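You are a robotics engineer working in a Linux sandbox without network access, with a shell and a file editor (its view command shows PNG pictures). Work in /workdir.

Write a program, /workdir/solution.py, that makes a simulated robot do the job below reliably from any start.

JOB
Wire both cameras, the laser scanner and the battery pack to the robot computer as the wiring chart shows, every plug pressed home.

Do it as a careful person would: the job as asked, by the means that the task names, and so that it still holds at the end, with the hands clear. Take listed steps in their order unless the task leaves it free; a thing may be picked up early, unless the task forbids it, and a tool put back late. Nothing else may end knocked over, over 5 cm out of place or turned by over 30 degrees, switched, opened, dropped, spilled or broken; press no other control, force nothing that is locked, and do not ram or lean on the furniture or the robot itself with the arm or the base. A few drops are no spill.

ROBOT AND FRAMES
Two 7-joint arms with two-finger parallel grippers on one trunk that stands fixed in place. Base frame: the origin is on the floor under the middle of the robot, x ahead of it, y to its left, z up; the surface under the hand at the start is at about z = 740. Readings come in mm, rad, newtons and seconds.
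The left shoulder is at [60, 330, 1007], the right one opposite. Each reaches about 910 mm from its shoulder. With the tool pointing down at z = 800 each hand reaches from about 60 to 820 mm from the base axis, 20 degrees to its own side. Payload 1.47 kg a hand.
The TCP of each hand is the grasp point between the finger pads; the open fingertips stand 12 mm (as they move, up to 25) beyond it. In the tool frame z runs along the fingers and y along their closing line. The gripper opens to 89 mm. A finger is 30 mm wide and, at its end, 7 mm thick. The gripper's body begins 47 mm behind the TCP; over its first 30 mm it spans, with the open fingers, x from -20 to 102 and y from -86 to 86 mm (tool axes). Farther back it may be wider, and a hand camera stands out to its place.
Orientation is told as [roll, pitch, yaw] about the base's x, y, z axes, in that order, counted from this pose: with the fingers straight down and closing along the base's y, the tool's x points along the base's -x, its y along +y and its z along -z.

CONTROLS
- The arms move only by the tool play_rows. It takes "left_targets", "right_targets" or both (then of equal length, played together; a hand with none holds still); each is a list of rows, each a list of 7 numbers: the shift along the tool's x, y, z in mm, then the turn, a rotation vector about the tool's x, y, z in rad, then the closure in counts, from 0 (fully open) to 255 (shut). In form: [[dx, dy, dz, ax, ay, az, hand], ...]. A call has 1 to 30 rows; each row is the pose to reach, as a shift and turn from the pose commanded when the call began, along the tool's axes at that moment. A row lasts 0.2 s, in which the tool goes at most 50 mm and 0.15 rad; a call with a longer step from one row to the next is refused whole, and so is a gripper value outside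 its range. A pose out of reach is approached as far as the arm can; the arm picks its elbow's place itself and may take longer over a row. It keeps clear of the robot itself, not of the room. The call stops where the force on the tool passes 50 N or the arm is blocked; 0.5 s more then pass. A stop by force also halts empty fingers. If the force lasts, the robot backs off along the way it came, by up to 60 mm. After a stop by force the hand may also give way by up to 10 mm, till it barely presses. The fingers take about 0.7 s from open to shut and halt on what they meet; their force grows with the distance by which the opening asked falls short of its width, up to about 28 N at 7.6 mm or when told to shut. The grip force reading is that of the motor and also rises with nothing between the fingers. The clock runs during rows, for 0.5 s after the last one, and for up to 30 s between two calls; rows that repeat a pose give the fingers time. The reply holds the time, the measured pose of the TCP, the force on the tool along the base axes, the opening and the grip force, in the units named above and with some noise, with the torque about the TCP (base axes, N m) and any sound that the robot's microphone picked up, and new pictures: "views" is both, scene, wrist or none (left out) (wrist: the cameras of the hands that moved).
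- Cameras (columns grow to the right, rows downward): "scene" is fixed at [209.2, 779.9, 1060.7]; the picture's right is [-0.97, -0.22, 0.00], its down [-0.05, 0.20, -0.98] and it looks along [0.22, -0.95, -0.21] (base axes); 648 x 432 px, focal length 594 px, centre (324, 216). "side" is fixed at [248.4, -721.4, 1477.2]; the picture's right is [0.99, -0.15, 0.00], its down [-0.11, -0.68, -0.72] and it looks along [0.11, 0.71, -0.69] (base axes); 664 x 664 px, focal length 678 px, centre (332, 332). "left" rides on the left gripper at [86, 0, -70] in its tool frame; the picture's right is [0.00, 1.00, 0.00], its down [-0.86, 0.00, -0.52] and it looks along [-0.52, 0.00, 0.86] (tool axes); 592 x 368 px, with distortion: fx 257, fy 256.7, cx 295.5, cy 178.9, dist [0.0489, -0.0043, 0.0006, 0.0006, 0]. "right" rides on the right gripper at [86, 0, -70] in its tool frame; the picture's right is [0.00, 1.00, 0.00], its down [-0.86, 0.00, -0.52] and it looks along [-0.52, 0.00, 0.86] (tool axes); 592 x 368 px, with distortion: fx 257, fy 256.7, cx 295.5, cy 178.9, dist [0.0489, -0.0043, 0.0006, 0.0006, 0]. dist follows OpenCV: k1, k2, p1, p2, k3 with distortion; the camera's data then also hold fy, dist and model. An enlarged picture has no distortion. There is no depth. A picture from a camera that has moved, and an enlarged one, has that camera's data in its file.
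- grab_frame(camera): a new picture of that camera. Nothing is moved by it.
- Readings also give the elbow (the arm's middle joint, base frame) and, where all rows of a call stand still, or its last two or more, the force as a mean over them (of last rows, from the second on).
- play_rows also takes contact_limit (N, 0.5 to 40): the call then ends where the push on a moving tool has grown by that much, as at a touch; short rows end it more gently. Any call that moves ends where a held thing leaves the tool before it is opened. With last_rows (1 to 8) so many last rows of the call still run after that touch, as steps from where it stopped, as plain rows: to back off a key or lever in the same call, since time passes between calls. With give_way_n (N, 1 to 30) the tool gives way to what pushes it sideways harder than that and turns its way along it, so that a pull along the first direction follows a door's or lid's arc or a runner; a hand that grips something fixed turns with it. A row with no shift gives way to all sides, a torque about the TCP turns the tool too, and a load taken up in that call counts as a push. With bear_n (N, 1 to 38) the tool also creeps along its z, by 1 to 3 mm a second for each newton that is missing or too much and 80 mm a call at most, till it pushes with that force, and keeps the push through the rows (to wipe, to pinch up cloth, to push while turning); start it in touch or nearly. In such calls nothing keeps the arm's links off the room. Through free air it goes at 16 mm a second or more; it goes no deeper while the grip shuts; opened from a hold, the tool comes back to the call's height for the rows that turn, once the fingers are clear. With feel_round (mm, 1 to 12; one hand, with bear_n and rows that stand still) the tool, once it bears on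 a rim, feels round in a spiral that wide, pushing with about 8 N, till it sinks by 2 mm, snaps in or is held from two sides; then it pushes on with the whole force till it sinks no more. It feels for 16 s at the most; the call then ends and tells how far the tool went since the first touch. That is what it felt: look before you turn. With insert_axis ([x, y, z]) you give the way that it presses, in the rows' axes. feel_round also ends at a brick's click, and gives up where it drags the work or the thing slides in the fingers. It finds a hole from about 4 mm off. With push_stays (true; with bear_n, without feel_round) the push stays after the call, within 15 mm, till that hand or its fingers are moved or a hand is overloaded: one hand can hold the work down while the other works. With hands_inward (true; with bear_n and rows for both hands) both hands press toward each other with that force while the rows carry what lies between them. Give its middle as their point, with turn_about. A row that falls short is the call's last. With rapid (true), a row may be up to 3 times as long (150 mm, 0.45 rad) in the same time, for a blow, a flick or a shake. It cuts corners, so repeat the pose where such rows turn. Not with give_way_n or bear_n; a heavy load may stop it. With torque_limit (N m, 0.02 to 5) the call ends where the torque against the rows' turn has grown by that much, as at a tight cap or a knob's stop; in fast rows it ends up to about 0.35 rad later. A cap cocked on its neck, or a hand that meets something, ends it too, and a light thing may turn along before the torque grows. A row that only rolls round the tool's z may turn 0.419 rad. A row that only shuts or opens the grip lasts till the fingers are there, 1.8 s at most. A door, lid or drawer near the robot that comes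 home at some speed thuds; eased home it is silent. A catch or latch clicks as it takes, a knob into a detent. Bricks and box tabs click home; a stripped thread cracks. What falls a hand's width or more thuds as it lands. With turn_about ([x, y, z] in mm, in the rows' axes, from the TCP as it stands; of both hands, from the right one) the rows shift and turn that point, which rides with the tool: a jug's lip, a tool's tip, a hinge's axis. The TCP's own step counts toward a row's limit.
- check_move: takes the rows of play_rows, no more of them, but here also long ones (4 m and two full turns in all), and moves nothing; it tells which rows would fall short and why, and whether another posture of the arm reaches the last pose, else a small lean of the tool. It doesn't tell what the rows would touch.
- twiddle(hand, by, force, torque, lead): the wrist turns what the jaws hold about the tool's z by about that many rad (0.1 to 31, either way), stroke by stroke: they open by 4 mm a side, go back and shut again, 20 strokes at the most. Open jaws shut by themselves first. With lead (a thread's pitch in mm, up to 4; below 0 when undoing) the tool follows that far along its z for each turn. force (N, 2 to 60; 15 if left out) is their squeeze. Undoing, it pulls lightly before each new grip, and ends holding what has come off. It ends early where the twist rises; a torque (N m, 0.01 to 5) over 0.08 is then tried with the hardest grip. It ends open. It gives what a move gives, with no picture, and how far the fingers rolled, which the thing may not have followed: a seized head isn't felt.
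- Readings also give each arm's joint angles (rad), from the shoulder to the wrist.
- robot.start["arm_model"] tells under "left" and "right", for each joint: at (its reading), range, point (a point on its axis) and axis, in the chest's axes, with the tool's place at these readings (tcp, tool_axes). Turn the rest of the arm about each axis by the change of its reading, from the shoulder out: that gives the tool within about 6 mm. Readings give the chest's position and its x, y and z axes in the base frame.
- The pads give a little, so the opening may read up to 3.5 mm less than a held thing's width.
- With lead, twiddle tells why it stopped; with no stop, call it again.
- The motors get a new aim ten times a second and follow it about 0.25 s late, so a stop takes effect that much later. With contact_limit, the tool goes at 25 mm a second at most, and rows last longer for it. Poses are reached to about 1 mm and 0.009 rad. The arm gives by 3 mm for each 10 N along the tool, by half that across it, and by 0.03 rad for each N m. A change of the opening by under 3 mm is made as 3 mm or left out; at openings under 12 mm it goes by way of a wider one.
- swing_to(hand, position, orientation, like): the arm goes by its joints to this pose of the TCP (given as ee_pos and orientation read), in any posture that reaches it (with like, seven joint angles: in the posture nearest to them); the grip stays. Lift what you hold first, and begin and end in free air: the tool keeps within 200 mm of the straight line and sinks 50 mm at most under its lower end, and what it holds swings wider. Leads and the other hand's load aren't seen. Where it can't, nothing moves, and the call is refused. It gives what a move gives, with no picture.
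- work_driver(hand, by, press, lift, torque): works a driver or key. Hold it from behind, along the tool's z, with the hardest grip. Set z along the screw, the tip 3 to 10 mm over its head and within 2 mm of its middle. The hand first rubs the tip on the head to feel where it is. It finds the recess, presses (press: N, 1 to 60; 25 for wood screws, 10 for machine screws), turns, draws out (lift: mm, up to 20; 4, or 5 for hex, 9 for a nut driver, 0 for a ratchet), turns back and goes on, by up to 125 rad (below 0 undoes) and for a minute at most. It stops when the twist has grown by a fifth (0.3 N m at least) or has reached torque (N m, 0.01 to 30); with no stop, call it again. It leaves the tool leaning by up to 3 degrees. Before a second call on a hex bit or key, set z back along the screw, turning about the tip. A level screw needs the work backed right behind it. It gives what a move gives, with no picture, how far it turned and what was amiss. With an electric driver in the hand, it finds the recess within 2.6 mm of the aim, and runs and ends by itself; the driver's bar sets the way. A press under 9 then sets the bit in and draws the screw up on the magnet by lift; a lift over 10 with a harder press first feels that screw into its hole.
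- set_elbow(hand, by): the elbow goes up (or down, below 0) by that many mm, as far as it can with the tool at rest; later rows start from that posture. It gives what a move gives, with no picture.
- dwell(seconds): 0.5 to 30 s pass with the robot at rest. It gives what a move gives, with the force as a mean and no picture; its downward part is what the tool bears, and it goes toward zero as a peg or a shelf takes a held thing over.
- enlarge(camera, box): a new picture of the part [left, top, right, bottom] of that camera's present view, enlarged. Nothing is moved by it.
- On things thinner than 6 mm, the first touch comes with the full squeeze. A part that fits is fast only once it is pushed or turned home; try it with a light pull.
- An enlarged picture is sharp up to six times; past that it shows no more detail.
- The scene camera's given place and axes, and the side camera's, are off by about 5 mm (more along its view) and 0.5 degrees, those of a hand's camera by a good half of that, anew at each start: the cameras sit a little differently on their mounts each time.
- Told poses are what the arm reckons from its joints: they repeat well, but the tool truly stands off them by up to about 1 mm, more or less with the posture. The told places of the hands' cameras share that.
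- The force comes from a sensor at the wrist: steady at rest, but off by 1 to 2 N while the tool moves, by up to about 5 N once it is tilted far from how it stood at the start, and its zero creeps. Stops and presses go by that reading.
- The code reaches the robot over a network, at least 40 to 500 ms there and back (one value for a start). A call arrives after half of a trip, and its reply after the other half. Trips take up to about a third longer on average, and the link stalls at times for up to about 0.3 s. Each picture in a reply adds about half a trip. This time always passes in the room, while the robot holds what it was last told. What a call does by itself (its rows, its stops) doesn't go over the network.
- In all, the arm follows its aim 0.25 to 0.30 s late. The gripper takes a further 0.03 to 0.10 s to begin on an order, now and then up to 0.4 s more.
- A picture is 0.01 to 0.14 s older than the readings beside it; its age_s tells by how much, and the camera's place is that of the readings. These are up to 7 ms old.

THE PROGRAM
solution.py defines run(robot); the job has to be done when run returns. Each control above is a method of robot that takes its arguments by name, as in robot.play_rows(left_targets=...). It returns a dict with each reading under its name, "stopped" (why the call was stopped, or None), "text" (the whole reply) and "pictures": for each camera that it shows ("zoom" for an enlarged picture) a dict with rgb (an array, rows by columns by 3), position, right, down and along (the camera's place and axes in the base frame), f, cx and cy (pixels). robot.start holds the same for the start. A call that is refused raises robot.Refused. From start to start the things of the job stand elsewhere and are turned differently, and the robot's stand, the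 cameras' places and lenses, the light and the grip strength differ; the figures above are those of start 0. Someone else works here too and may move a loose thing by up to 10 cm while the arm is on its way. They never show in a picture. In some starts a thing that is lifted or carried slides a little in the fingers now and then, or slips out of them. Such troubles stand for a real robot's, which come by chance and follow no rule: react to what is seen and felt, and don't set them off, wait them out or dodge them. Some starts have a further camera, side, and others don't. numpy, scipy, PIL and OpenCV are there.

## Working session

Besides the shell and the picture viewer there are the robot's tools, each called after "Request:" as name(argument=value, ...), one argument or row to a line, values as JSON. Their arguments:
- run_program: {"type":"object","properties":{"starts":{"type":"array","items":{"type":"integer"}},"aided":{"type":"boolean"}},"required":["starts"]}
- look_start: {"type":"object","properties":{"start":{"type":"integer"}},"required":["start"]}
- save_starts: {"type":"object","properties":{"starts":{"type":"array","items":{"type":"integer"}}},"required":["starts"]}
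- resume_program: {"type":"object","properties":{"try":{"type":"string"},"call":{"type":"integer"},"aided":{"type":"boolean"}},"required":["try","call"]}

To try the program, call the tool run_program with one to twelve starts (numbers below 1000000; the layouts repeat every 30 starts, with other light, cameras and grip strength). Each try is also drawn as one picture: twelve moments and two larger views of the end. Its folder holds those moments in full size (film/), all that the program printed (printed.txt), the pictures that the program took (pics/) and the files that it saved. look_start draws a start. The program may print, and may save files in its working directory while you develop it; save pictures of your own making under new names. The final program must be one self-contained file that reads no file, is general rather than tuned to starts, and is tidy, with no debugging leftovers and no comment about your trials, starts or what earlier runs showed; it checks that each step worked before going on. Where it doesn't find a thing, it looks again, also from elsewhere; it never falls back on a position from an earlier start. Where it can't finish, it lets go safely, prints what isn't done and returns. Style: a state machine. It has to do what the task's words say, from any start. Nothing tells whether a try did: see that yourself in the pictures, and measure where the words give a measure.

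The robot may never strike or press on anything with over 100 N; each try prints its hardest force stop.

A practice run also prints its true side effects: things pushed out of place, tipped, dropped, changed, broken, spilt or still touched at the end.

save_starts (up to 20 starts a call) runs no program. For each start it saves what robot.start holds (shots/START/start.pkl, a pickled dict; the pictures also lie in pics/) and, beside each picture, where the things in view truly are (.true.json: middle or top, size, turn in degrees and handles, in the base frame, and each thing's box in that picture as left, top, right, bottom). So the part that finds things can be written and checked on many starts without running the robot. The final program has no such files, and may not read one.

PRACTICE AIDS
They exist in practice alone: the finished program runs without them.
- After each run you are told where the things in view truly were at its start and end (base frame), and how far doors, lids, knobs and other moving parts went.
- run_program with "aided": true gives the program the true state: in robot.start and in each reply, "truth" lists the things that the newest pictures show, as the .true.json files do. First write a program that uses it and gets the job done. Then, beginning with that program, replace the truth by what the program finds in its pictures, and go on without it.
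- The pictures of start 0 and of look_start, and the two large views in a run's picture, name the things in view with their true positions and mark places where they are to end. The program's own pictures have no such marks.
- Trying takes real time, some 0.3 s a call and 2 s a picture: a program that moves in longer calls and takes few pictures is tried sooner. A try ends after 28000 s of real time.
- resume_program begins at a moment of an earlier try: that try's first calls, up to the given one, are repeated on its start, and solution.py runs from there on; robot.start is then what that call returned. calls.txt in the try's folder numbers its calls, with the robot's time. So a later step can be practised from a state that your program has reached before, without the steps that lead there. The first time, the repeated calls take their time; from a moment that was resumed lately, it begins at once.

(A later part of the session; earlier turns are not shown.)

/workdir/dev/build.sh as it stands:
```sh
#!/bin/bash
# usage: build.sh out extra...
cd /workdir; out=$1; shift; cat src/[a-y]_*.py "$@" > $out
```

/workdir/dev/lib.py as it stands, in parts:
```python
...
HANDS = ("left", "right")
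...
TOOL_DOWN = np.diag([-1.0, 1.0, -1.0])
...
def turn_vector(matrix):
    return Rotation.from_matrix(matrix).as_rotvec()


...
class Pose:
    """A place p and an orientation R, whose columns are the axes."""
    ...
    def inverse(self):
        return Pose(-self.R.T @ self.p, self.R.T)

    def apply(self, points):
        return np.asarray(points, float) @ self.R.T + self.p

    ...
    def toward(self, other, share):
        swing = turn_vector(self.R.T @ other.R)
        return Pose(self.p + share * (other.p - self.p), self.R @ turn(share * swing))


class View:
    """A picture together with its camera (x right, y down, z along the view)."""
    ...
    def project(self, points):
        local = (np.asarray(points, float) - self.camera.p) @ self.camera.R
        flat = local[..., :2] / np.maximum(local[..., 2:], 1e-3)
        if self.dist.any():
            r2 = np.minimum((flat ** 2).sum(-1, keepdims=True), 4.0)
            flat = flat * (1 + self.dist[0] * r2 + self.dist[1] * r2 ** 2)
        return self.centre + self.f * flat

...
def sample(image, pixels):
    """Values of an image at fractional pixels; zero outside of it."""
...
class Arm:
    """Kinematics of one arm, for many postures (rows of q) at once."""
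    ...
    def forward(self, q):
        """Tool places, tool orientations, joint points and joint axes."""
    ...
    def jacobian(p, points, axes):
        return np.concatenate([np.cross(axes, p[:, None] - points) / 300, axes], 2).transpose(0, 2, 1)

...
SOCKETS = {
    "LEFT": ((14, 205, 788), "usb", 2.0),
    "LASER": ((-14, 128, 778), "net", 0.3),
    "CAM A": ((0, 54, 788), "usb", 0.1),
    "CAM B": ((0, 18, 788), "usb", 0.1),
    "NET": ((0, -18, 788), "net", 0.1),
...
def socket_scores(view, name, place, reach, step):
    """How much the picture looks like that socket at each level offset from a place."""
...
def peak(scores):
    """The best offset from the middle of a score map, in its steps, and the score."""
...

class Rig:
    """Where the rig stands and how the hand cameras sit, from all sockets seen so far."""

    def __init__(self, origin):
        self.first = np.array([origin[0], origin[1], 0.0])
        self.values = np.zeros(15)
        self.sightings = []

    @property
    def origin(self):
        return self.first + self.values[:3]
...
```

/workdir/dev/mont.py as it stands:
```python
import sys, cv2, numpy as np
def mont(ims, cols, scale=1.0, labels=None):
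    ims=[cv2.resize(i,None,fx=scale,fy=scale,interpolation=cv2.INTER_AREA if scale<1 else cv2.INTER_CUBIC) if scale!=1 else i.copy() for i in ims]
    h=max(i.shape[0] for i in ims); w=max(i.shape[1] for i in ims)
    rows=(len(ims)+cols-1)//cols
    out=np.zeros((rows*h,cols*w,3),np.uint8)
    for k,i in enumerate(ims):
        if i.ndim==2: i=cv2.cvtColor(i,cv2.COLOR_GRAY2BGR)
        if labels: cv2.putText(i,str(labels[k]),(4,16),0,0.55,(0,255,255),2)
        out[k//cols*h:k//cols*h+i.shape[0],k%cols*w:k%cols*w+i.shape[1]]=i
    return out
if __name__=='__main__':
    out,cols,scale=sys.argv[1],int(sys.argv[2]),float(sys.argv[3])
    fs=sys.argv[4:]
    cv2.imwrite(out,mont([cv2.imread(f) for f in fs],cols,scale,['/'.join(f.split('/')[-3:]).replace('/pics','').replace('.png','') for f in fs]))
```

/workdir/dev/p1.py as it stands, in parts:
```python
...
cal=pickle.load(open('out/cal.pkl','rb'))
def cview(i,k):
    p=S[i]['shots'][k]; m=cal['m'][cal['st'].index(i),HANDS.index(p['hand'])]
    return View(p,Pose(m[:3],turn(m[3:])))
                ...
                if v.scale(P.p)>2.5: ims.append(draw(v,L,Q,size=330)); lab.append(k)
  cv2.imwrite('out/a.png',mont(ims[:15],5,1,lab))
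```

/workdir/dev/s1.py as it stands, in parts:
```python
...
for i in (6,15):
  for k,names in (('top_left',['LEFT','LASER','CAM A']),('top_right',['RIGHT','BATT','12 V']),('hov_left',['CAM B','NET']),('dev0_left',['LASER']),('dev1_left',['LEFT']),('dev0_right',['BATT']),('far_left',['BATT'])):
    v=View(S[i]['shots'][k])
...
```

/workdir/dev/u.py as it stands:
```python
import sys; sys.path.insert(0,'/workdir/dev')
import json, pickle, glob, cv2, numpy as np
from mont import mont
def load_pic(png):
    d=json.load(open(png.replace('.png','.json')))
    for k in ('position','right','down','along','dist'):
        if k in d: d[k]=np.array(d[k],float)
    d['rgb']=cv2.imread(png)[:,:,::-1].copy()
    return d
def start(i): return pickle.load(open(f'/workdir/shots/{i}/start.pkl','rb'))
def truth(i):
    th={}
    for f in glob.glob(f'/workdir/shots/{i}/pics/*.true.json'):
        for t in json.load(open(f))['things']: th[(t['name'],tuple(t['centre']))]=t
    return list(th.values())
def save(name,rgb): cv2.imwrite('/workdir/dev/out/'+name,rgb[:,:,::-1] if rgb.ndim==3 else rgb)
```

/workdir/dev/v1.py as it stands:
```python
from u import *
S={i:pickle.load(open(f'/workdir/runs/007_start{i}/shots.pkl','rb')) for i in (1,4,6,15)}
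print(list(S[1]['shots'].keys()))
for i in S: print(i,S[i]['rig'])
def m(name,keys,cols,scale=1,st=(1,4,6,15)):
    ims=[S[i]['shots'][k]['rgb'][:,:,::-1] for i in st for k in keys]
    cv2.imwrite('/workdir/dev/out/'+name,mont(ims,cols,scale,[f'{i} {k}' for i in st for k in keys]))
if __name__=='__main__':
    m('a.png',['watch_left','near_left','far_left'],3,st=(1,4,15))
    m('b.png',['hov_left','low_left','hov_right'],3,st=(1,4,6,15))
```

Request:
run_program(
  starts=[0],
  aided=true,
)

```text
start 0: the program ran to its end; ended at 8 s after 6 calls; force stops 0; side effects: none; picture: runs/008_start0/film.png
truly, at the start (base frame, mm): green lead middle [336.0, 16.0, 743.0]; green plug middle [338.0, 184.0, 746.0], turned -1.0 degrees; green plug middle [334.0, -151.0, 746.0], turned -1.0 degrees; red lead middle [385.0, -99.0, 743.0]; red plug middle [379.0, 46.0, 746.0], turned 2.0 degrees; red plug middle [389.0, -245.0, 746.0], turned 2.0 degrees; orange lead middle [314.0, -126.0, 743.0]; orange plug middle [317.0, 59.0, 745.0], turned -8.0 degrees; orange plug middle [342.0, -308.0, 745.0], turned 12.0 degrees; purple lead middle [259.0, -62.0, 743.0]; purple plug middle [260.0, 143.0, 745.0], turned 0.0 degrees; purple plug middle [259.0, -267.0, 745.0], turned 0.0 degrees; drive unit middle [288.0, -382.0, 771.0], turned -90.0 degrees; battery middle [395.0, -380.0, 751.0], turned -86.0 degrees
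truly, at the end (base frame, mm): green lead middle [336.0, 16.0, 743.0]; green plug middle [338.0, 184.0, 746.0], turned -1.0 degrees; green plug middle [334.0, -151.0, 746.0], turned -1.0 degrees; red lead middle [385.0, -99.0, 743.0]; red plug middle [379.0, 46.0, 746.0], turned 2.0 degrees; red plug middle [389.0, -245.0, 746.0], turned 2.0 degrees; orange lead middle [314.0, -126.0, 743.0]; orange plug middle [317.0, 59.0, 745.0], turned -8.0 degrees; orange plug middle [342.0, -308.0, 745.0], turned 12.0 degrees; purple lead middle [259.0, -62.0, 743.0]; purple plug middle [260.0, 143.0, 745.0], turned 0.0 degrees; purple plug middle [259.0, -267.0, 745.0], turned 0.0 degrees; drive unit middle [288.0, -382.0, 771.0], turned -90.0 degrees; battery middle [395.0, -380.0, 751.0], turned -86.0 degrees
real start 11:52:45
real end 11:52:56 10 cpu 1 {'play_rows': [3, 6.0], 'enlarge': [3, 4.4]}
```

```bash
cd /workdir; ./dev/build.sh dev/lib.py; cd dev; cat > h1.py <<'E'
from u import *
exec(open('lib.py').read())
S=pickle.load(open('/workdir/runs/008_start0/shots.pkl','rb')); ims=[]
for k,p in S.items():
    v=View(p); T=Pose(**p['tool']); a=np.arange(-130,130,.5); z=np.arange(-290,45,.5)
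    Z,A=np.meshgrid(z,a,indexing='ij'); P=np.stack([A,0*A,Z] if k=='side' else [0*A,A,Z],-1)
    im=sample(v.rgb,v.project(T.apply(P)))[:,:,::-1]; im=(255*(im/255.)**.6).astype(np.uint8).copy()
    for t in range(-120,130,20): cv2.line(im,((t+130)*2,0),((t+130)*2,700),(0,200,255) if t else (0,0,255),1); cv2.putText(im,str(t),((t+130)*2-12,660),0,.35,(255,0,0),1)
    for t in range(-280,45,20): cv2.line(im,(0,(t+290)*2),(520,(t+290)*2),(0,200,255) if t else (0,0,255),1); cv2.putText(im,str(t),(0,(t+290)*2-2),0,.35,(255,0,0),1)
    ims.append(im); print(k,p['gap'],T.inverse().apply(v.camera.p).round())
cv2.imwrite('out/a.png',mont(ims,3,1.15))
E
python h1.py
```

```text
side 27.6 [165. 518. -93.]
front28 27.6 [537. -90. -91.]
front15 14.8 [538. -90. -91.]
```

View /workdir/dev/out/a.png

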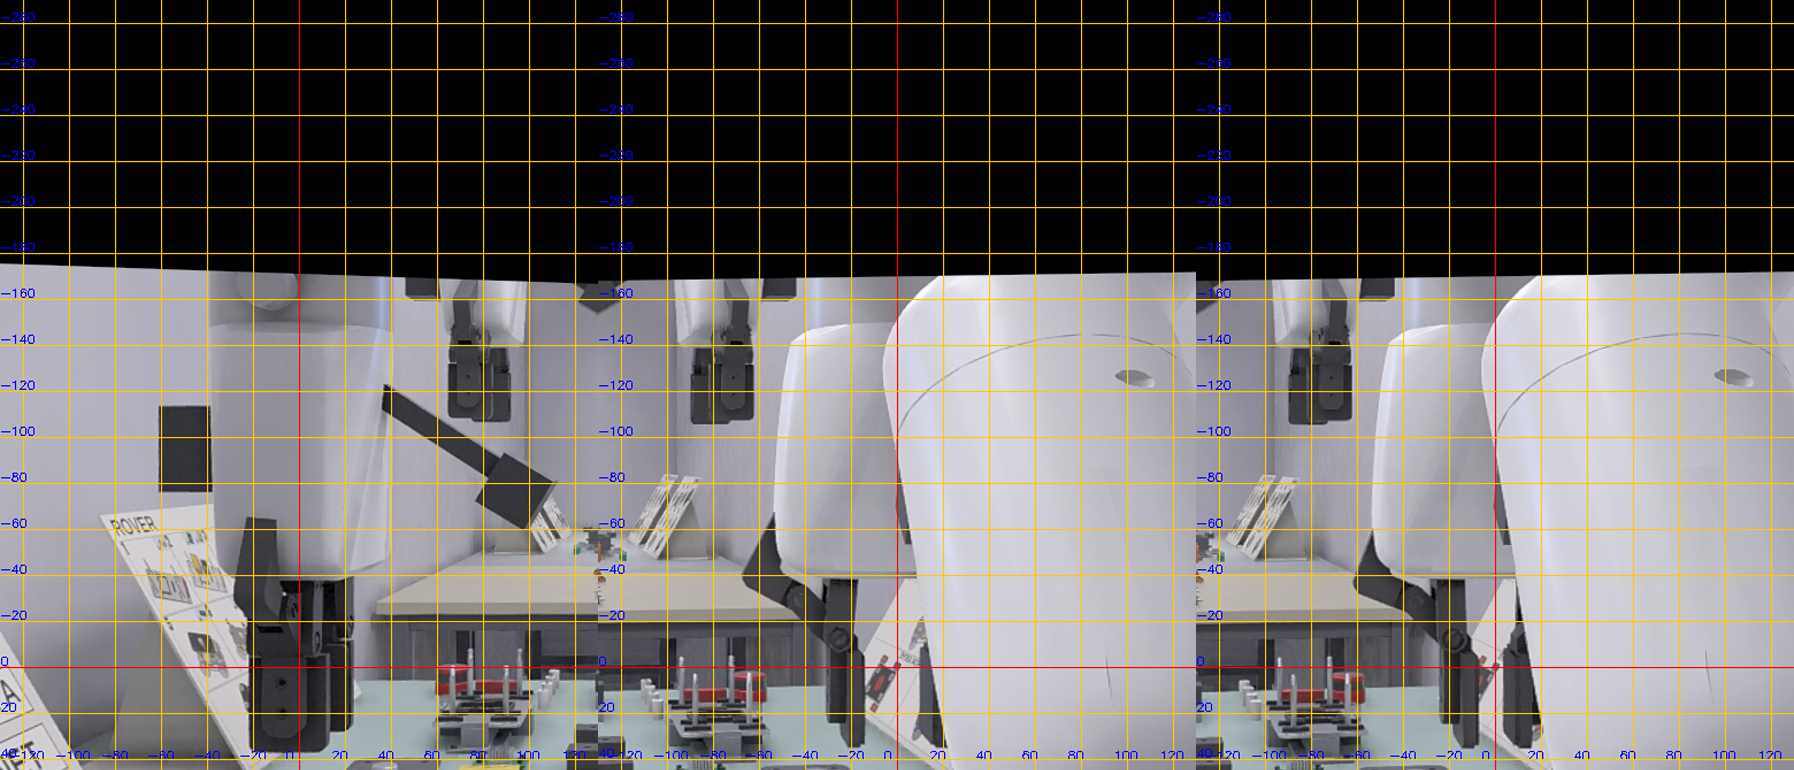

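```bash
cd /workdir/dev; cat > h2.py <<'E'
from p1 import *
B=[((-55,-250,740),(55,250,746)),((-40,-82,746),(50,82,788)),((24,-66,788),(48,66,800)),((-46,105,746),(48,151,778)),((8,108,778),(48,148,806)),
((-18,184,746),(32,226,788)),((-34,193,755),(-18,217,779)),((-18,-226,746),(32,-184,788)),((-34,-217,755),(-18,-193,779)),((-46,-150,746),(46,-106,782))]
ims=[]
for i,k in ((15,'top_left'),(15,'top_right'),(15,'far_left'),(15,'near_left'),(15,'near_right'),(4,'fing_left')):
    v=cview(i,k); o=cal['rig'][cal['st'].index(i)]; im=cv2.resize((255*(v.rgb[:,:,::-1]/255.)**.7).astype(np.uint8),None,fx=1.5,fy=1.5,interpolation=cv2.INTER_CUBIC)
    for lo,hi in B:
        c=np.array([[(lo,hi)[a][0],(lo,hi)[b][1],(lo,hi)[d][2]] for a in(0,1) for b in(0,1) for d in(0,1)])+o; p=(v.project(c)+.5)*1.5-.5
        for a in range(8):
            for b in (1,2,4):
                if not a&b: cv2.line(im,tuple((p[a]*8).astype(int)),tuple((p[a|b]*8).astype(int)),(0,255,255),1,cv2.LINE_AA,3)
    ims.append(im)
cv2.imwrite('out/a.png',mont(ims,2))
for i in range(0,30,1):
    T=truth(i); b=[t for t in T if t['name']=='battery'][0]['centre']; o=np.array([b[0]+80,b[1]+352,0])
    if i<3: print([(t['name'],(t['centre']-o).tolist(),t['size'],t['yaw']) for t in T if 'plug' not in t['name'] and 'lead' not in t['name']])
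E
python h2.py | tail -3 | cut -c1-700
```

```text
[('drive unit', [-187.0, -354.0, 771.0], [56.0, 63.0, 55.0], -90.0), ('battery', [-80.0, -352.0, 751.0], [32.0, 58.0, 22.0], -86.0)]
[('wiring chart', [254.0, 16.0, 873.0], [420.0, 193.0, 265.0], -98.0), ('battery', [-80.0, -352.0, 751.0], [32.0, 58.0, 22.0], -86.0), ('top deck', [30.0, -392.0, 748.0], [148.0, 92.0, 16.0], -88.0), ('drive unit', [-187.0, -354.0, 771.0], [56.0, 63.0, 55.0], -90.0)]
[('battery', [-80.0, -352.0, 751.0], [32.0, 58.0, 22.0], -86.0), ('drive unit', [-187.0, -354.0, 771.0], [56.0, 63.0, 55.0], -90.0), ('top deck', [30.0, -392.0, 748.0], [148.0, 92.0, 16.0], -88.0), ('motor board', [-80.0, -432.0, 751.0], [30.0, 56.0, 23.0], -93.0)]
```

View /workdir/dev/out/a.png

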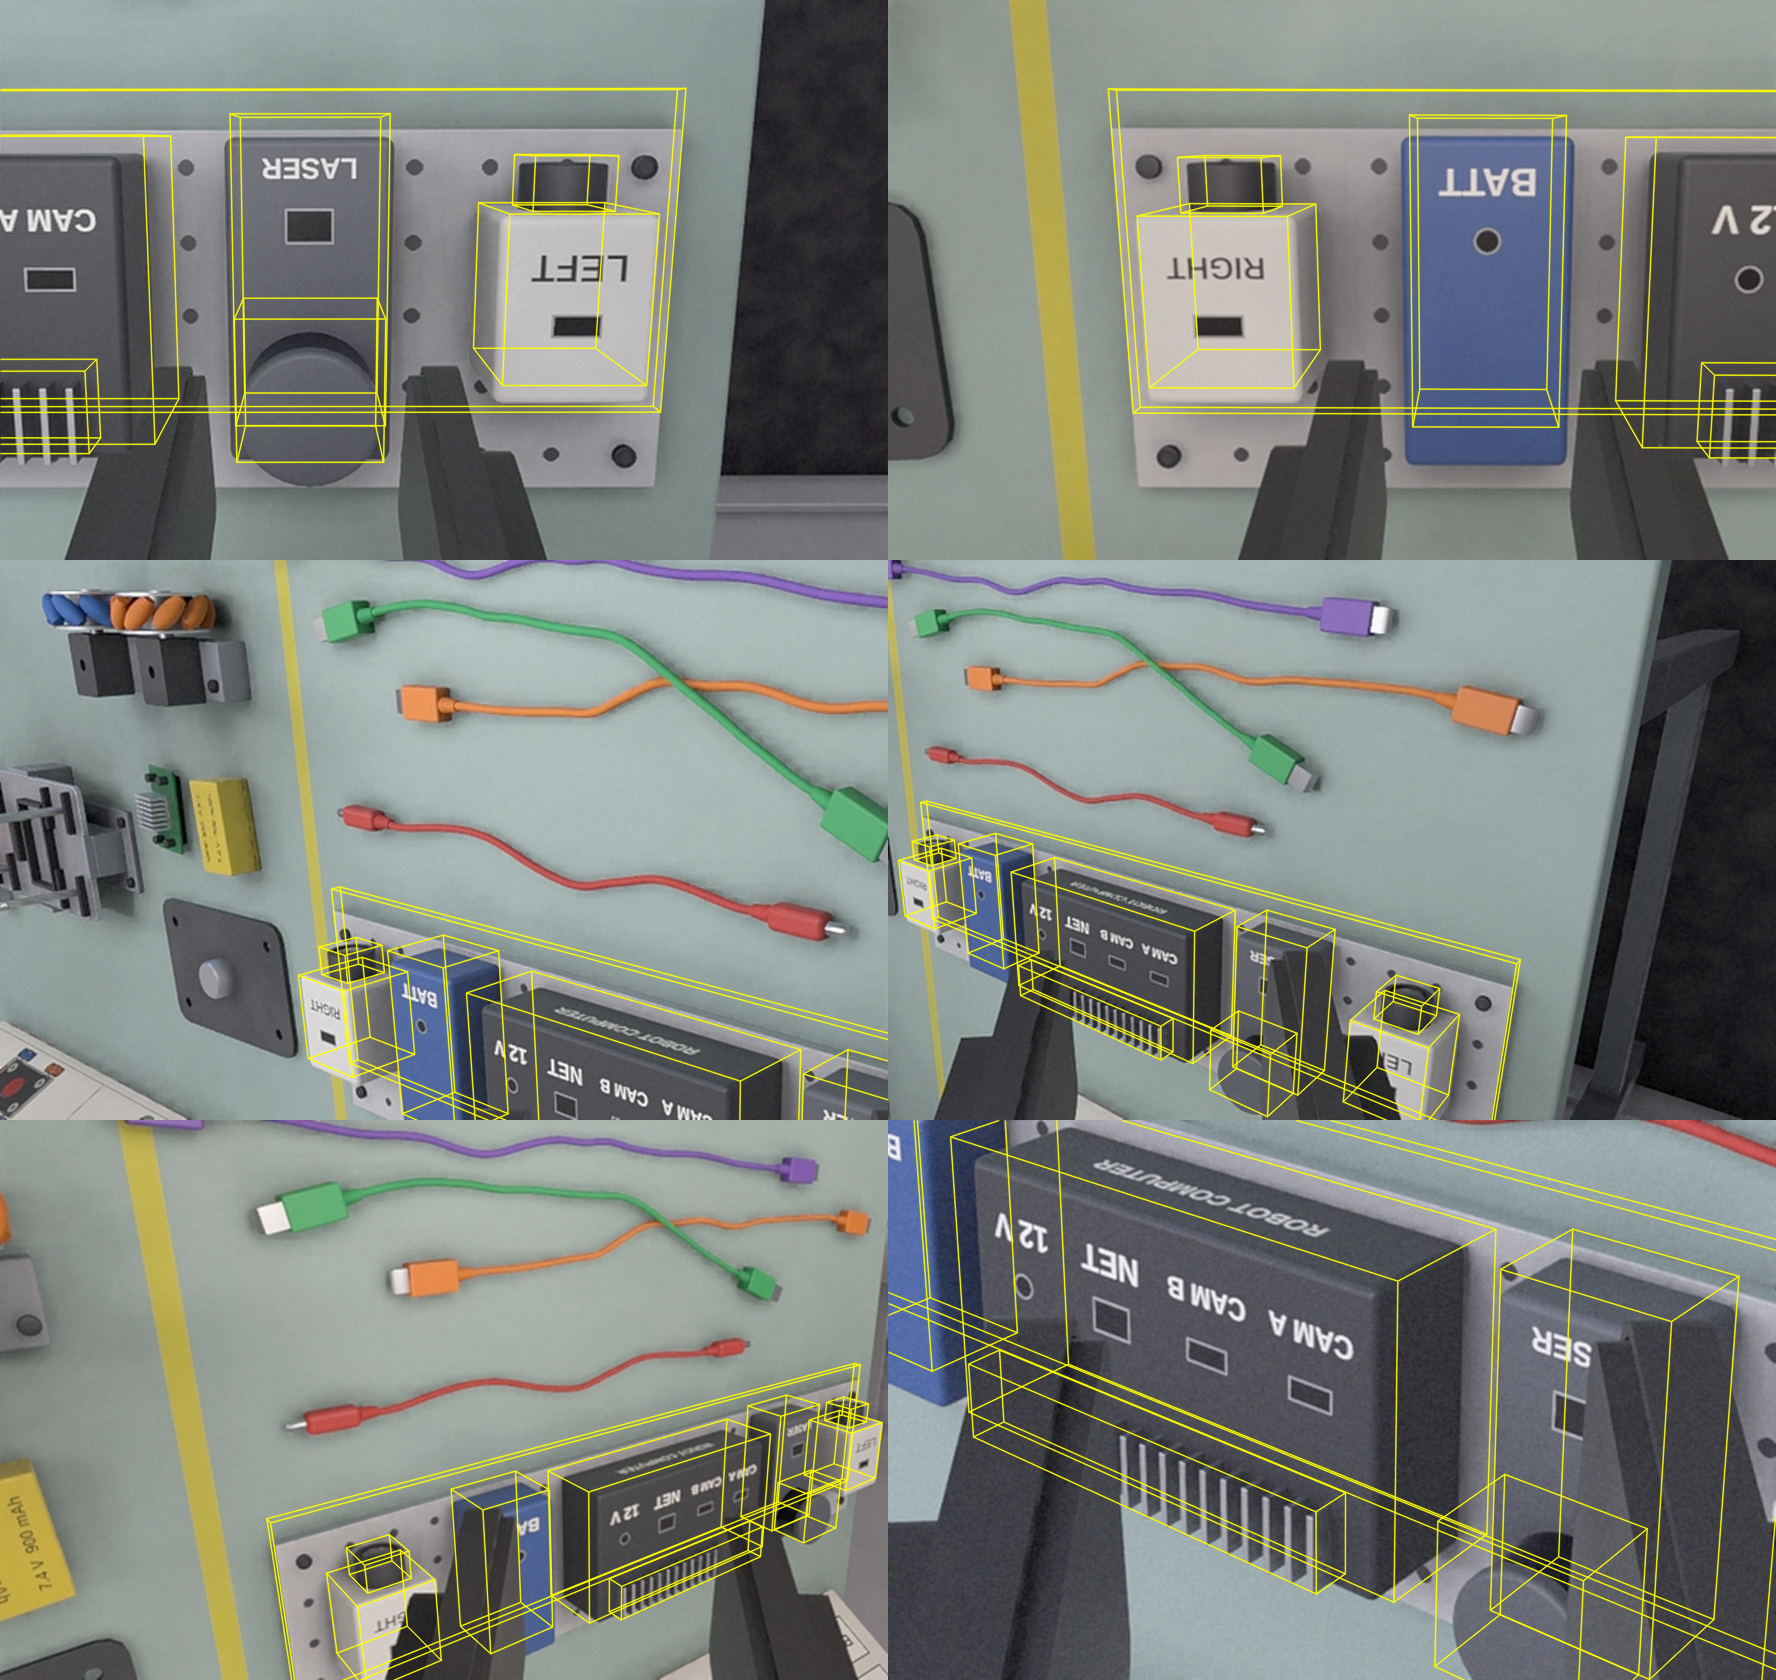

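```bash
cd /workdir; for s in 6 15; do cut -c1-175 runs/007_start$s/printed.txt | sed -e 's/  */ /g' | head -24; done
```

```text
real start 11:40:46
left want [ 1.19 -1.11 -1.09 2.12 -0.22 1.67 -2.82] c 1.8 got [1.189, -1.114, -1.091, 2.117, -0.22, 1.674, -2.812] dq 0.46 dt 1.6 err [-0.44 -0.23 0.1 ]
right want [ 1.22 -0.9 -0.96 2.3 0.01 1.36 -2.76] c 0.0 got [1.22, -0.901, -0.955, 2.307, 0.002, 1.353, -2.758] dq 1.02 dt 2.2 err [-0.44 -0.17 -0.3 ]
left want [ 1.19 0.51 -0.47 2.07 1.67 0.87 -2.29] c 0.0 got [1.133, 0.501, -0.412, 2.072, 1.649, 0.848, -2.297] dq 1.89 dt 10.0 err [ 0.03 0.2 -0.9 ]
 move left [1.159, 0.33, -0.435, 2.098, 1.475, 0.817, -2.117] dt 2.3 err [-0.8 0. 1. ]
left want [ 1.96 0.53 -1.27 2.41 0.43 0.13 -2.7 ] c 0.0 got [1.958, 0.503, -1.271, 2.423, 0.346, 0.124, -2.637] dq 1.05 dt 2.5 err [-0.3 0.5 0.3]
 move left [1.808, 0.527, -1.101, 2.424, 0.356, 0.038, -2.623] dt 2.1 err [ 1. 0. -0.5]
 move left [2.236, 0.253, -1.864, 2.705, 0.016, -0.061, -2.724] dt 2.3 err [-0.3 -0.1 0.1]
 move left [2.625, 0.164, -2.466, 2.772, -0.002, -0.103, -2.958] dt 1.8 err [ 0.3 -0.5 0.6]
 move left [3.075, 0.637, -2.854, 2.869, 0.141, 0.291, -3.049] dt 2.2 err [ 0.6 -1.1 -0.5]
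left want [ 2.76 -0.56 -2.36 1.58 -0.25 1.5 -2.7 ] c 0.0 got [2.679, -0.613, -2.238, 1.578, -0.321, 1.524, -2.642] dq 1.28 dt 2.5 err [ 0.28 -0.4 -0.18]
left want [ 1.2 -1.13 -1.09 2.11 -0.23 1.68 -2.8 ] c 1.8 got [1.203, -1.141, -1.087, 2.117, -0.237, 1.679, -2.789] dq 1.48 dt 3.4 err [-0.44 0.17 0.2 ]
right want [ 1.25 0.47 -0.46 2.12 1.67 0.86 -2.32] c 0.0 got [1.213, 0.466, -0.421, 2.124, 1.669, 0.845, -2.325] dq 1.67 dt 3.0 err [ 0.26 -0.39 -0.3 ]
 move right [1.239, 0.291, -0.44, 2.152, 1.491, 0.803, -2.142] dt 2.2 err [-1. 0.1 -0.2]
right want [ 1.66 0.56 -0.88 2.03 -0.17 0.35 -2.05] c 0.2 got [1.679, 0.576, -0.904, 2.03, -0.115, 0.346, -2.094] dq 1.66 dt 3.0 err [ 0.4 -0.5 0.4]
 move right [1.639, 0.635, -0.855, 2.039, -0.103, 0.283, -2.07] dt 2.0 err [-0.9 0.4 -0.4]
 move right [1.904, 0.323, -1.319, 2.431, -0.387, 0.141, -2.096] dt 2.2 err [-0.5 0.1 0. ]
 move right [2.096, 0.267, -1.669, 2.578, -0.449, 0.045, -2.196] dt 2.5 err [0.9 1. 1.5]
 move right [3.018, 0.515, -2.445, 2.686, -0.03, 0.34, -2.522] dt 2.0 err [-0.3 -1. -0.6]
right want [ 0.57 0.61 -0.18 1.32 0.24 1.56 -2.78] c 0.1 got [0.527, 0.606, -0.12, 1.333, 0.218, 1.548, -2.766] dq 2.45 dt 4.7 err [-0.82 -0.6 -0.38]
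right want [ 1.22 -0.9 -0.96 2.3 0.01 1.36 -2.76] c 0.0 got [1.22, -0.899, -0.956, 2.309, 0.005, 1.351, -2.756] dq 1.5 dt 3.3 err [-0.34 0.43 -0.7 ]
real end 11:41:44 58 cpu 1 {'play_rows': [11, 10.2], 'swing_to': [10, 15.5], 'grab_frame': [4, 5.3], 'enlarge': [26, 26.4]}
real start 11:40:45
left want [ 1.23 -0.88 -0.95 2.31 0.03 1.33 -2.76] c 0.0 got [1.225, -0.88, -0.948, 2.314, 0.026, 1.332, -2.758] dq 0.92 dt 2.1 err [-0.64 -0.43 -0.6 ]
right want [ 1.19 -1.13 -1.1 2.1 -0.24 1.7 -2.81] c 2.1 got [1.19, -1.131, -1.094, 2.098, -0.241, 1.696, -2.813] dq 0.46 dt 1.7 err [-0.04 -0.17 0.1 ]
left want [ 0.56 0.79 0.69 2.1 0.24 -0.47 -0.74] c 0.3 got [0.565, 0.784, 0.677, 2.105, 0.209, -0.464, -0.707] dq 2.01 dt 10.4 err [-0.34 0.14 0.4 ]
 move left [0.536, 0.578, 0.709, 2.142, 0.262, -0.321, -0.654] dt 2.3 err [ 0.5 0.4 -0.5]
left want [ 1.06 0.42 -0.22 1.94 -0.8 0.52 -1.62] c 0.0 got [1.026, 0.415, -0.188, 1.937, -0.824, 0.531, -1.602] dq 1.06 dt 3.1 err [-0.7 -0.4 -0.1]
 move left [1.035, 0.475, -0.206, 1.936, -0.874, 0.482, -1.532] dt 2.1 err [ 0.8 -0.1 0.6]
 move left [0.897, 0.122, -0.305, 2.327, -1.038, 0.344, -1.607] dt 3.0 err [ 0.3 0.3 -0.9]
 move left [0.792, 0.0, -0.386, 2.471, -1.171, 0.25, -1.642] dt 2.6 err [0. 0.3 0.1]
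 move left [0.923, -0.393, -0.351, 2.599, -0.929, 0.562, -1.862] dt 2.1 err [0.9 0.4 0.4]
left want [ 0.47 0.63 -0.02 1.3 0.17 1.55 -2.72] c 0.0 got [0.438, 0.628, 0.03, 1.293, 0.145, 1.553, -2.707] dq 1.3 dt 2.6 err [ 0.18 -0.6 -0.38]
left want [ 1.23 -0.88 -0.95 2.31 0.03 1.33 -2.76] c 0.0 got [1.232, -0.873, -0.949, 2.306, 0.024, 1.339, -2.756] dq 1.5 dt 3.3 err [ 0.06 -0.13 -0.3 ]
right want [ 1.59 0.19 -0.82 2.54 2.37 0.54 -2.58] c 0.0 got [1.529, 0.185, -0.754, 2.541, 2.381, 0.536, -2.597] dq 2.61 dt 4.1 err [-0.07 -0.13 -0.5 ]
 move right [1.546, -0.086, -0.724, 2.527, 2.197, 0.262, -2.473] dt 2.2 err [0.2 0.3 0. ]
right want [ 1.97 0.51 -1.28 2.44 0.42 0.11 -2.72] c 0.0 got [1.957, 0.485, -1.283, 2.443, 0.332, 0.105, -2.644] dq 1.77 dt 3.2 err [0.6 0. 0. ]
 move right [1.806, 0.508, -1.112, 2.45, 0.34, 0.019, -2.625] dt 2.2 err [-0.9 0.3 -0.2]
 move right [2.267, 0.239, -1.934, 2.714, -0.035, -0.061, -2.723] dt 2.4 err [ 0.1 -0.6 0.2]
 move right [2.691, 0.155, -2.574, 2.779, -0.056, -0.113, -2.948] dt 1.7 err [ 0.2 0.4 -0.3]
 move right [3.068, 0.641, -2.876, 2.876, 0.126, 0.288, -3.054] dt 2.2 err [0.6 1.4 0.5]
right want [ 2.76 -0.54 -2.39 1.6 -0.23 1.5 -2.73] c 0.0 got [2.669, -0.588, -2.258, 1.593, -0.305, 1.515, -2.672] dq 1.28 dt 2.5 err [-0.02 0.1 0.22]
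right want [ 1.19 -1.13 -1.1 2.1 -0.24 1.7 -2.81] c 2.1 got [1.197, -1.134, -1.096, 2.094, -0.243, 1.702, -2.805] dq 1.48 dt 3.4 err [-0.34 0.03 0.1 ]
real end 11:41:45 60 cpu 1 {'play_rows': [11, 10.4], 'swing_to': [10, 15.8], 'grab_frame': [4, 5.6], 'enlarge': [26, 28.1]}
```

```bash
cd /workdir/dev; cat > k1.py <<'E'
from u import *
import re
exec(open('lib.py').read())
np.set_printoptions(precision=2,suppress=True,linewidth=200)
for s in (6,15,1):
    arms={h:Arm(start(s),h) for h in HANDS}; q=None
    for l in open(f'/workdir/runs/007_start{s}/printed.txt'):
        m=re.search(r'^(left|right) want.*got (\[[^\]]*\])',l)
        if m: q=np.array(eval(m[2])); continue
        m=re.search(r'move (left|right) (\[[^\]]*\])',l)
        if not m: continue
        A=arms[m[1]]; q1=np.array(eval(m[2])); p,R,_,_=A.forward(np.stack([q,q1])); a,b=Pose(p[0],R[0]),Pose(p[1],R[1]); x=q[None].copy()
        for t in np.linspace(0,1,30)[1:].tolist()+[1,1]:
            T=a.toward(b,t); at,now,pts,ax=A.forward(x); J=A.jacobian(at,pts,ax)[0]
            x=x+np.linalg.pinv(J)@np.concatenate([(T.p-at[0])/300,turn_vector(T.R@now[0].T)])
        print(s,m[1][0],'from',q,'dq',q1-q,'miss',np.abs(x[0]-q1).max().round(2),'sv',np.linalg.svd(J,compute_uv=False)[-1].round(2)); q=q1
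E
python k1.py
```

```text
6 l from [ 1.13  0.5  -0.41  2.07  1.65  0.85 -2.3 ] dq [ 0.03 -0.17 -0.02  0.03 -0.17 -0.03  0.18] miss 0.02 sv 0.38
6 l from [ 1.96  0.5  -1.27  2.42  0.35  0.12 -2.64] dq [-0.15  0.02  0.17  0.    0.01 -0.09  0.01] miss 0.01 sv 0.27
6 l from [ 1.81  0.53 -1.1   2.42  0.36  0.04 -2.62] dq [ 0.43 -0.27 -0.76  0.28 -0.34 -0.1  -0.1 ] miss 0.27 sv 0.14
6 l from [ 2.24  0.25 -1.86  2.71  0.02 -0.06 -2.72] dq [ 0.39 -0.09 -0.6   0.07 -0.02 -0.04 -0.23] miss 0.02 sv 0.08
6 l from [ 2.62  0.16 -2.47  2.77 -0.   -0.1  -2.96] dq [ 0.45  0.47 -0.39  0.1   0.14  0.39 -0.09] miss 0.01 sv 0.33
6 r from [ 1.21  0.47 -0.42  2.12  1.67  0.84 -2.33] dq [ 0.03 -0.18 -0.02  0.03 -0.18 -0.04  0.18] miss 0.02 sv 0.37
6 r from [ 1.68  0.58 -0.9   2.03 -0.12  0.35 -2.09] dq [-0.04  0.06  0.05  0.01  0.01 -0.06  0.02] miss 0.01 sv 0.35
6 r from [ 1.64  0.64 -0.85  2.04 -0.1   0.28 -2.07] dq [ 0.26 -0.31 -0.46  0.39 -0.28 -0.14 -0.03] miss 0.07 sv 0.22
6 r from [ 1.9   0.32 -1.32  2.43 -0.39  0.14 -2.1 ] dq [ 0.19 -0.06 -0.35  0.15 -0.06 -0.1  -0.1 ] miss 0.03 sv 0.15
6 r from [ 2.1   0.27 -1.67  2.58 -0.45  0.04 -2.2 ] dq [ 0.92  0.25 -0.78  0.11  0.42  0.3  -0.33] miss 0.04 sv 0.29
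15 l from [ 0.56  0.78  0.68  2.1   0.21 -0.46 -0.71] dq [-0.03 -0.21  0.03  0.04  0.05  0.14  0.05] miss 0.01 sv 0.23
15 l from [ 1.03  0.41 -0.19  1.94 -0.82  0.53 -1.6 ] dq [ 0.01  0.06 -0.02 -0.   -0.05 -0.05  0.07] miss 0.0 sv 0.28
15 l from [ 1.03  0.47 -0.21  1.94 -0.87  0.48 -1.53] dq [-0.14 -0.35 -0.1   0.39 -0.16 -0.14 -0.07] miss 0.03 sv 0.21
15 l from [ 0.9   0.12 -0.3   2.33 -1.04  0.34 -1.61] dq [-0.1  -0.12 -0.08  0.14 -0.13 -0.09 -0.03] miss 0.01 sv 0.17
15 l from [ 0.79  0.   -0.39  2.47 -1.17  0.25 -1.64] dq [ 0.13 -0.39  0.04  0.13  0.24  0.31 -0.22] miss 0.04 sv 0.31
15 r from [ 1.53  0.18 -0.75  2.54  2.38  0.54 -2.6 ] dq [ 0.02 -0.27  0.03 -0.01 -0.18 -0.27  0.12] miss 0.02 sv 0.18
15 r from [ 1.96  0.48 -1.28  2.44  0.33  0.1  -2.64] dq [-0.15  0.02  0.17  0.01  0.01 -0.09  0.02] miss 0.01 sv 0.27
15 r from [ 1.81  0.51 -1.11  2.45  0.34  0.02 -2.62] dq [ 0.46 -0.27 -0.82  0.26 -0.38 -0.08 -0.1 ] miss 0.31 sv 0.13
15 r from [ 2.27  0.24 -1.93  2.71 -0.04 -0.06 -2.72] dq [ 0.42 -0.08 -0.64  0.06 -0.02 -0.05 -0.23] miss 0.02 sv 0.07
15 r from [ 2.69  0.15 -2.57  2.78 -0.06 -0.11 -2.95] dq [ 0.38  0.49 -0.3   0.1   0.18  0.4  -0.11] miss 0.05 sv 0.33
1 l from [ 1.05  0.24 -0.24  2.41  1.93  0.63 -2.48] dq [ 0.01 -0.2   0.01  0.04 -0.25 -0.09  0.27] miss 0.01 sv 0.27
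1 l from [ 2.35  0.47 -1.6   2.67  0.43  0.06 -2.73] dq [-0.22 -0.02  0.24  0.01 -0.03 -0.11  0.05] miss 0.01 sv 0.22
1 l from [ 2.13  0.45 -1.37  2.67  0.41 -0.05 -2.68] dq [ 0.73 -0.11 -1.19  0.24 -0.37 -0.03 -0.18] miss 0.41 sv 0.15
1 l from [ 2.86  0.33 -2.56  2.92  0.04 -0.08 -2.85] dq [ 0.2  -0.01 -0.48  0.04 -0.08 -0.03 -0.21] miss 0.02 sv 0.14
1 l from [ 3.05  0.32 -3.04  2.96 -0.05 -0.11 -3.06] dq [ 0.02  0.06 -0.02  0.02 -0.    0.05  0.  ] miss 0.0 sv 0.17
1 r from [ 1.09  0.51 -0.05  2.    1.91  0.45 -2.3 ] dq [ 0.   -0.16  0.01  0.05 -0.23 -0.04  0.25] miss 0.01 sv 0.23
1 r from [ 1.56  0.5  -0.65  1.94 -0.47  0.5  -1.74] dq [-0.01  0.06  0.01  0.01 -0.   -0.06  0.04] miss 0.01 sv 0.31
1 r from [ 1.55  0.56 -0.64  1.95 -0.47  0.45 -1.7 ] dq [ 0.17 -0.42 -0.35  0.42 -0.45 -0.07  0.13] miss 0.0 sv 0.2
1 r from [ 1.72  0.14 -0.98  2.37 -0.92  0.37 -1.56] dq [-0.07 -0.27 -0.06  0.15 -0.36  0.08  0.12] miss 0.02 sv 0.24
1 r from [ 1.65 -0.13 -1.05  2.52 -1.28  0.45 -1.44] dq [-0.03 -0.45  0.3   0.07  0.1   0.49 -0.1 ] miss 0.02 sv 0.42
```

```bash
cd /workdir; python - <<'E'
s=open('src/e_rig.py').read()
s=s.replace('''

class Rig:''','''

def find_rig(views, near):
    """The origin of the rig, from the pattern of all its sockets; None if that is not plain."""
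    step, total = 0.7, 0
    for view in views:
        scores = [socket_scores(view, name, near + place, 230, step) for name, (place, _, _) in SOCKETS.items()]
        total += cv2.dilate(sum(cv2.dilate(np.maximum(s, 0) ** 3, np.ones((5, 5))) for s in scores), np.ones((21, 21)))
    offset, score = peak(cv2.GaussianBlur(total, (0, 0), 5))
    return (near + [*(offset * step), 0], score, total)


class Rig:''')
open('src/e_rig.py','w').write(s)
E
./dev/build.sh dev/lib.py; cd dev; cat > r1.py <<'E'
from u import *
exec(open('lib.py').read())
np.set_printoptions(precision=1,suppress=True,linewidth=200)
for i in range(30):
    st=start(i); b=[t for t in truth(i) if t['name']=='battery'][0]['centre']; o=np.array([b[0]+80,b[1]+352,0])
    p,sc,tot=find_rig([View(st['pictures'][h]) for h in HANDS],np.array([550.,0,0]))
    tot=cv2.GaussianBlur(tot,(0,0),5); j,k=np.unravel_index(tot.argmax(),tot.shape); tot[max(0,j-35):j+35,max(0,k-35):k+35]=0
    print(i,o[:2],(p-o)[:2],round(sc,1),round(float(tot.max()),1),end=' | ' if i%2==0 else '\n')
E
time python r1.py
```

```text
0 [475. -28.] [-0. -2.] 9.7 2.5 | 1 [475. 122.] [-1.   1.3] 9.4 2.8
2 [475.  22.] [-0.7  2.7] 7.4 1.7 | 3 [475. -78.] [-1.1  2.8] 8.6 2.1
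4 [625.  72.] [-0.4  3.1] 8.8 2.0 | 5 [625.  72.] [-1.6  1.3] 8.8 2.3
6 [525.  72.] [-1.  -1.7] 10.3 2.3 | 7 [625.  22.] [-0.9 -0.9] 10.8 2.6
8 [525. 122.] [-0.6  2.5] 9.1 2.6 | 9 [475.  22.] [-2.3  1.4] 10.5 2.7
10 [625. -28.] [-3.3  3.2] 6.9 1.5 | 11 [575.  72.] [0.6 2.1] 11.0 2.8
12 [475. 122.] [-1.   1.9] 9.2 2.2 | 13 [525.  22.] [ 0.4 -0.2] 7.9 2.1
14 [575. 122.] [ 0.6 -4.1] 9.5 3.4 | 15 [525. -78.] [-1.   2.2] 8.9 2.2
16 [575.  22.] [1.9 1.9] 10.5 2.2 | 17 [575. 122.] [ 2.3 -0.1] 10.0 2.9
18 [475.  22.] [1.9 3.1] 11.3 2.9 | 19 [575. -28.] [-0.5  0.1] 10.2 2.8
20 [575. -28.] [-3.  -1.4] 9.5 2.5 | 21 [475.  72.] [ 2.7 -1.9] 9.7 2.4
22 [625.  22.] [2.1 1.4] 9.9 3.0 | 23 [625.  22.] [5.  1.5] 9.3 2.4
24 [475. -78.] [ 1.  -1.1] 9.9 2.0 | 25 [475.  72.] [0.  2.6] 9.6 2.3
26 [525. -28.] [ 0.1 -0.3] 9.4 2.3 | 27 [625. 122.] [0.6 4.7] 7.2 1.8
28 [525.  72.] [-3.7 -0.1] 8.8 2.3 | 29 [575.  22.] [4.  0.3] 10.2 2.9
real	0m37.124s
user	0m33.235s
sys	0m3.614s
```

```bash
cd /workdir/dev; cat > c1.py <<'E'
from u import *
exec(open('lib.py').read())
np.set_printoptions(precision=3,suppress=True,linewidth=200)
A=[]
for i in range(30):
    st=start(i)
    for h in HANDS:
        T=Pose(st[h+'_ee_pos'],Rotation.from_euler('xyz',st[h+'_orientation']).as_matrix()@TOOL_DOWN); v=View(st['pictures'][h]); c=T.inverse()*v.camera
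        A.append([*c.p,*c.R[:,2],*v.f,*v.centre,*v.size,*v.dist[:2],*st['chest position'],st[h+'_ee_pos'][2]])
A=np.array(A); print(A.min(0)); print(A.max(0))
p=pickle.load(open('/workdir/runs/008_start0/shots.pkl','rb')); print(p['side']['rgb'].shape, {k:v for k,v in p['side'].items() if k not in('rgb','tool')})
E
python c1.py
```

```text
[  84.961   -1.7    -70.14    -0.519   -0.002    0.855  257.     256.7    295.     178.4    592.     368.       0.049   -0.004   -0.3     -0.2   1006.6   1002.   ]
[  87.67     1.629  -68.7     -0.516    0.003    0.857  257.     256.7    295.     178.4    592.     368.       0.049   -0.004    0.1      0.2   1007.3   1112.3  ]
(432, 648, 3) {'position': array([ 209.2,  779.9, 1060.7]), 'right': array([-0.975, -0.223,  0.   ]), 'down': array([-0.046,  0.201, -0.979]), 'along': array([ 0.218, -0.954, -0.206]), 'f': 946.0, 'cx': 404.5, 'cy': 344.3, 'age_s': 0.029, 'gap': 27.6}
```

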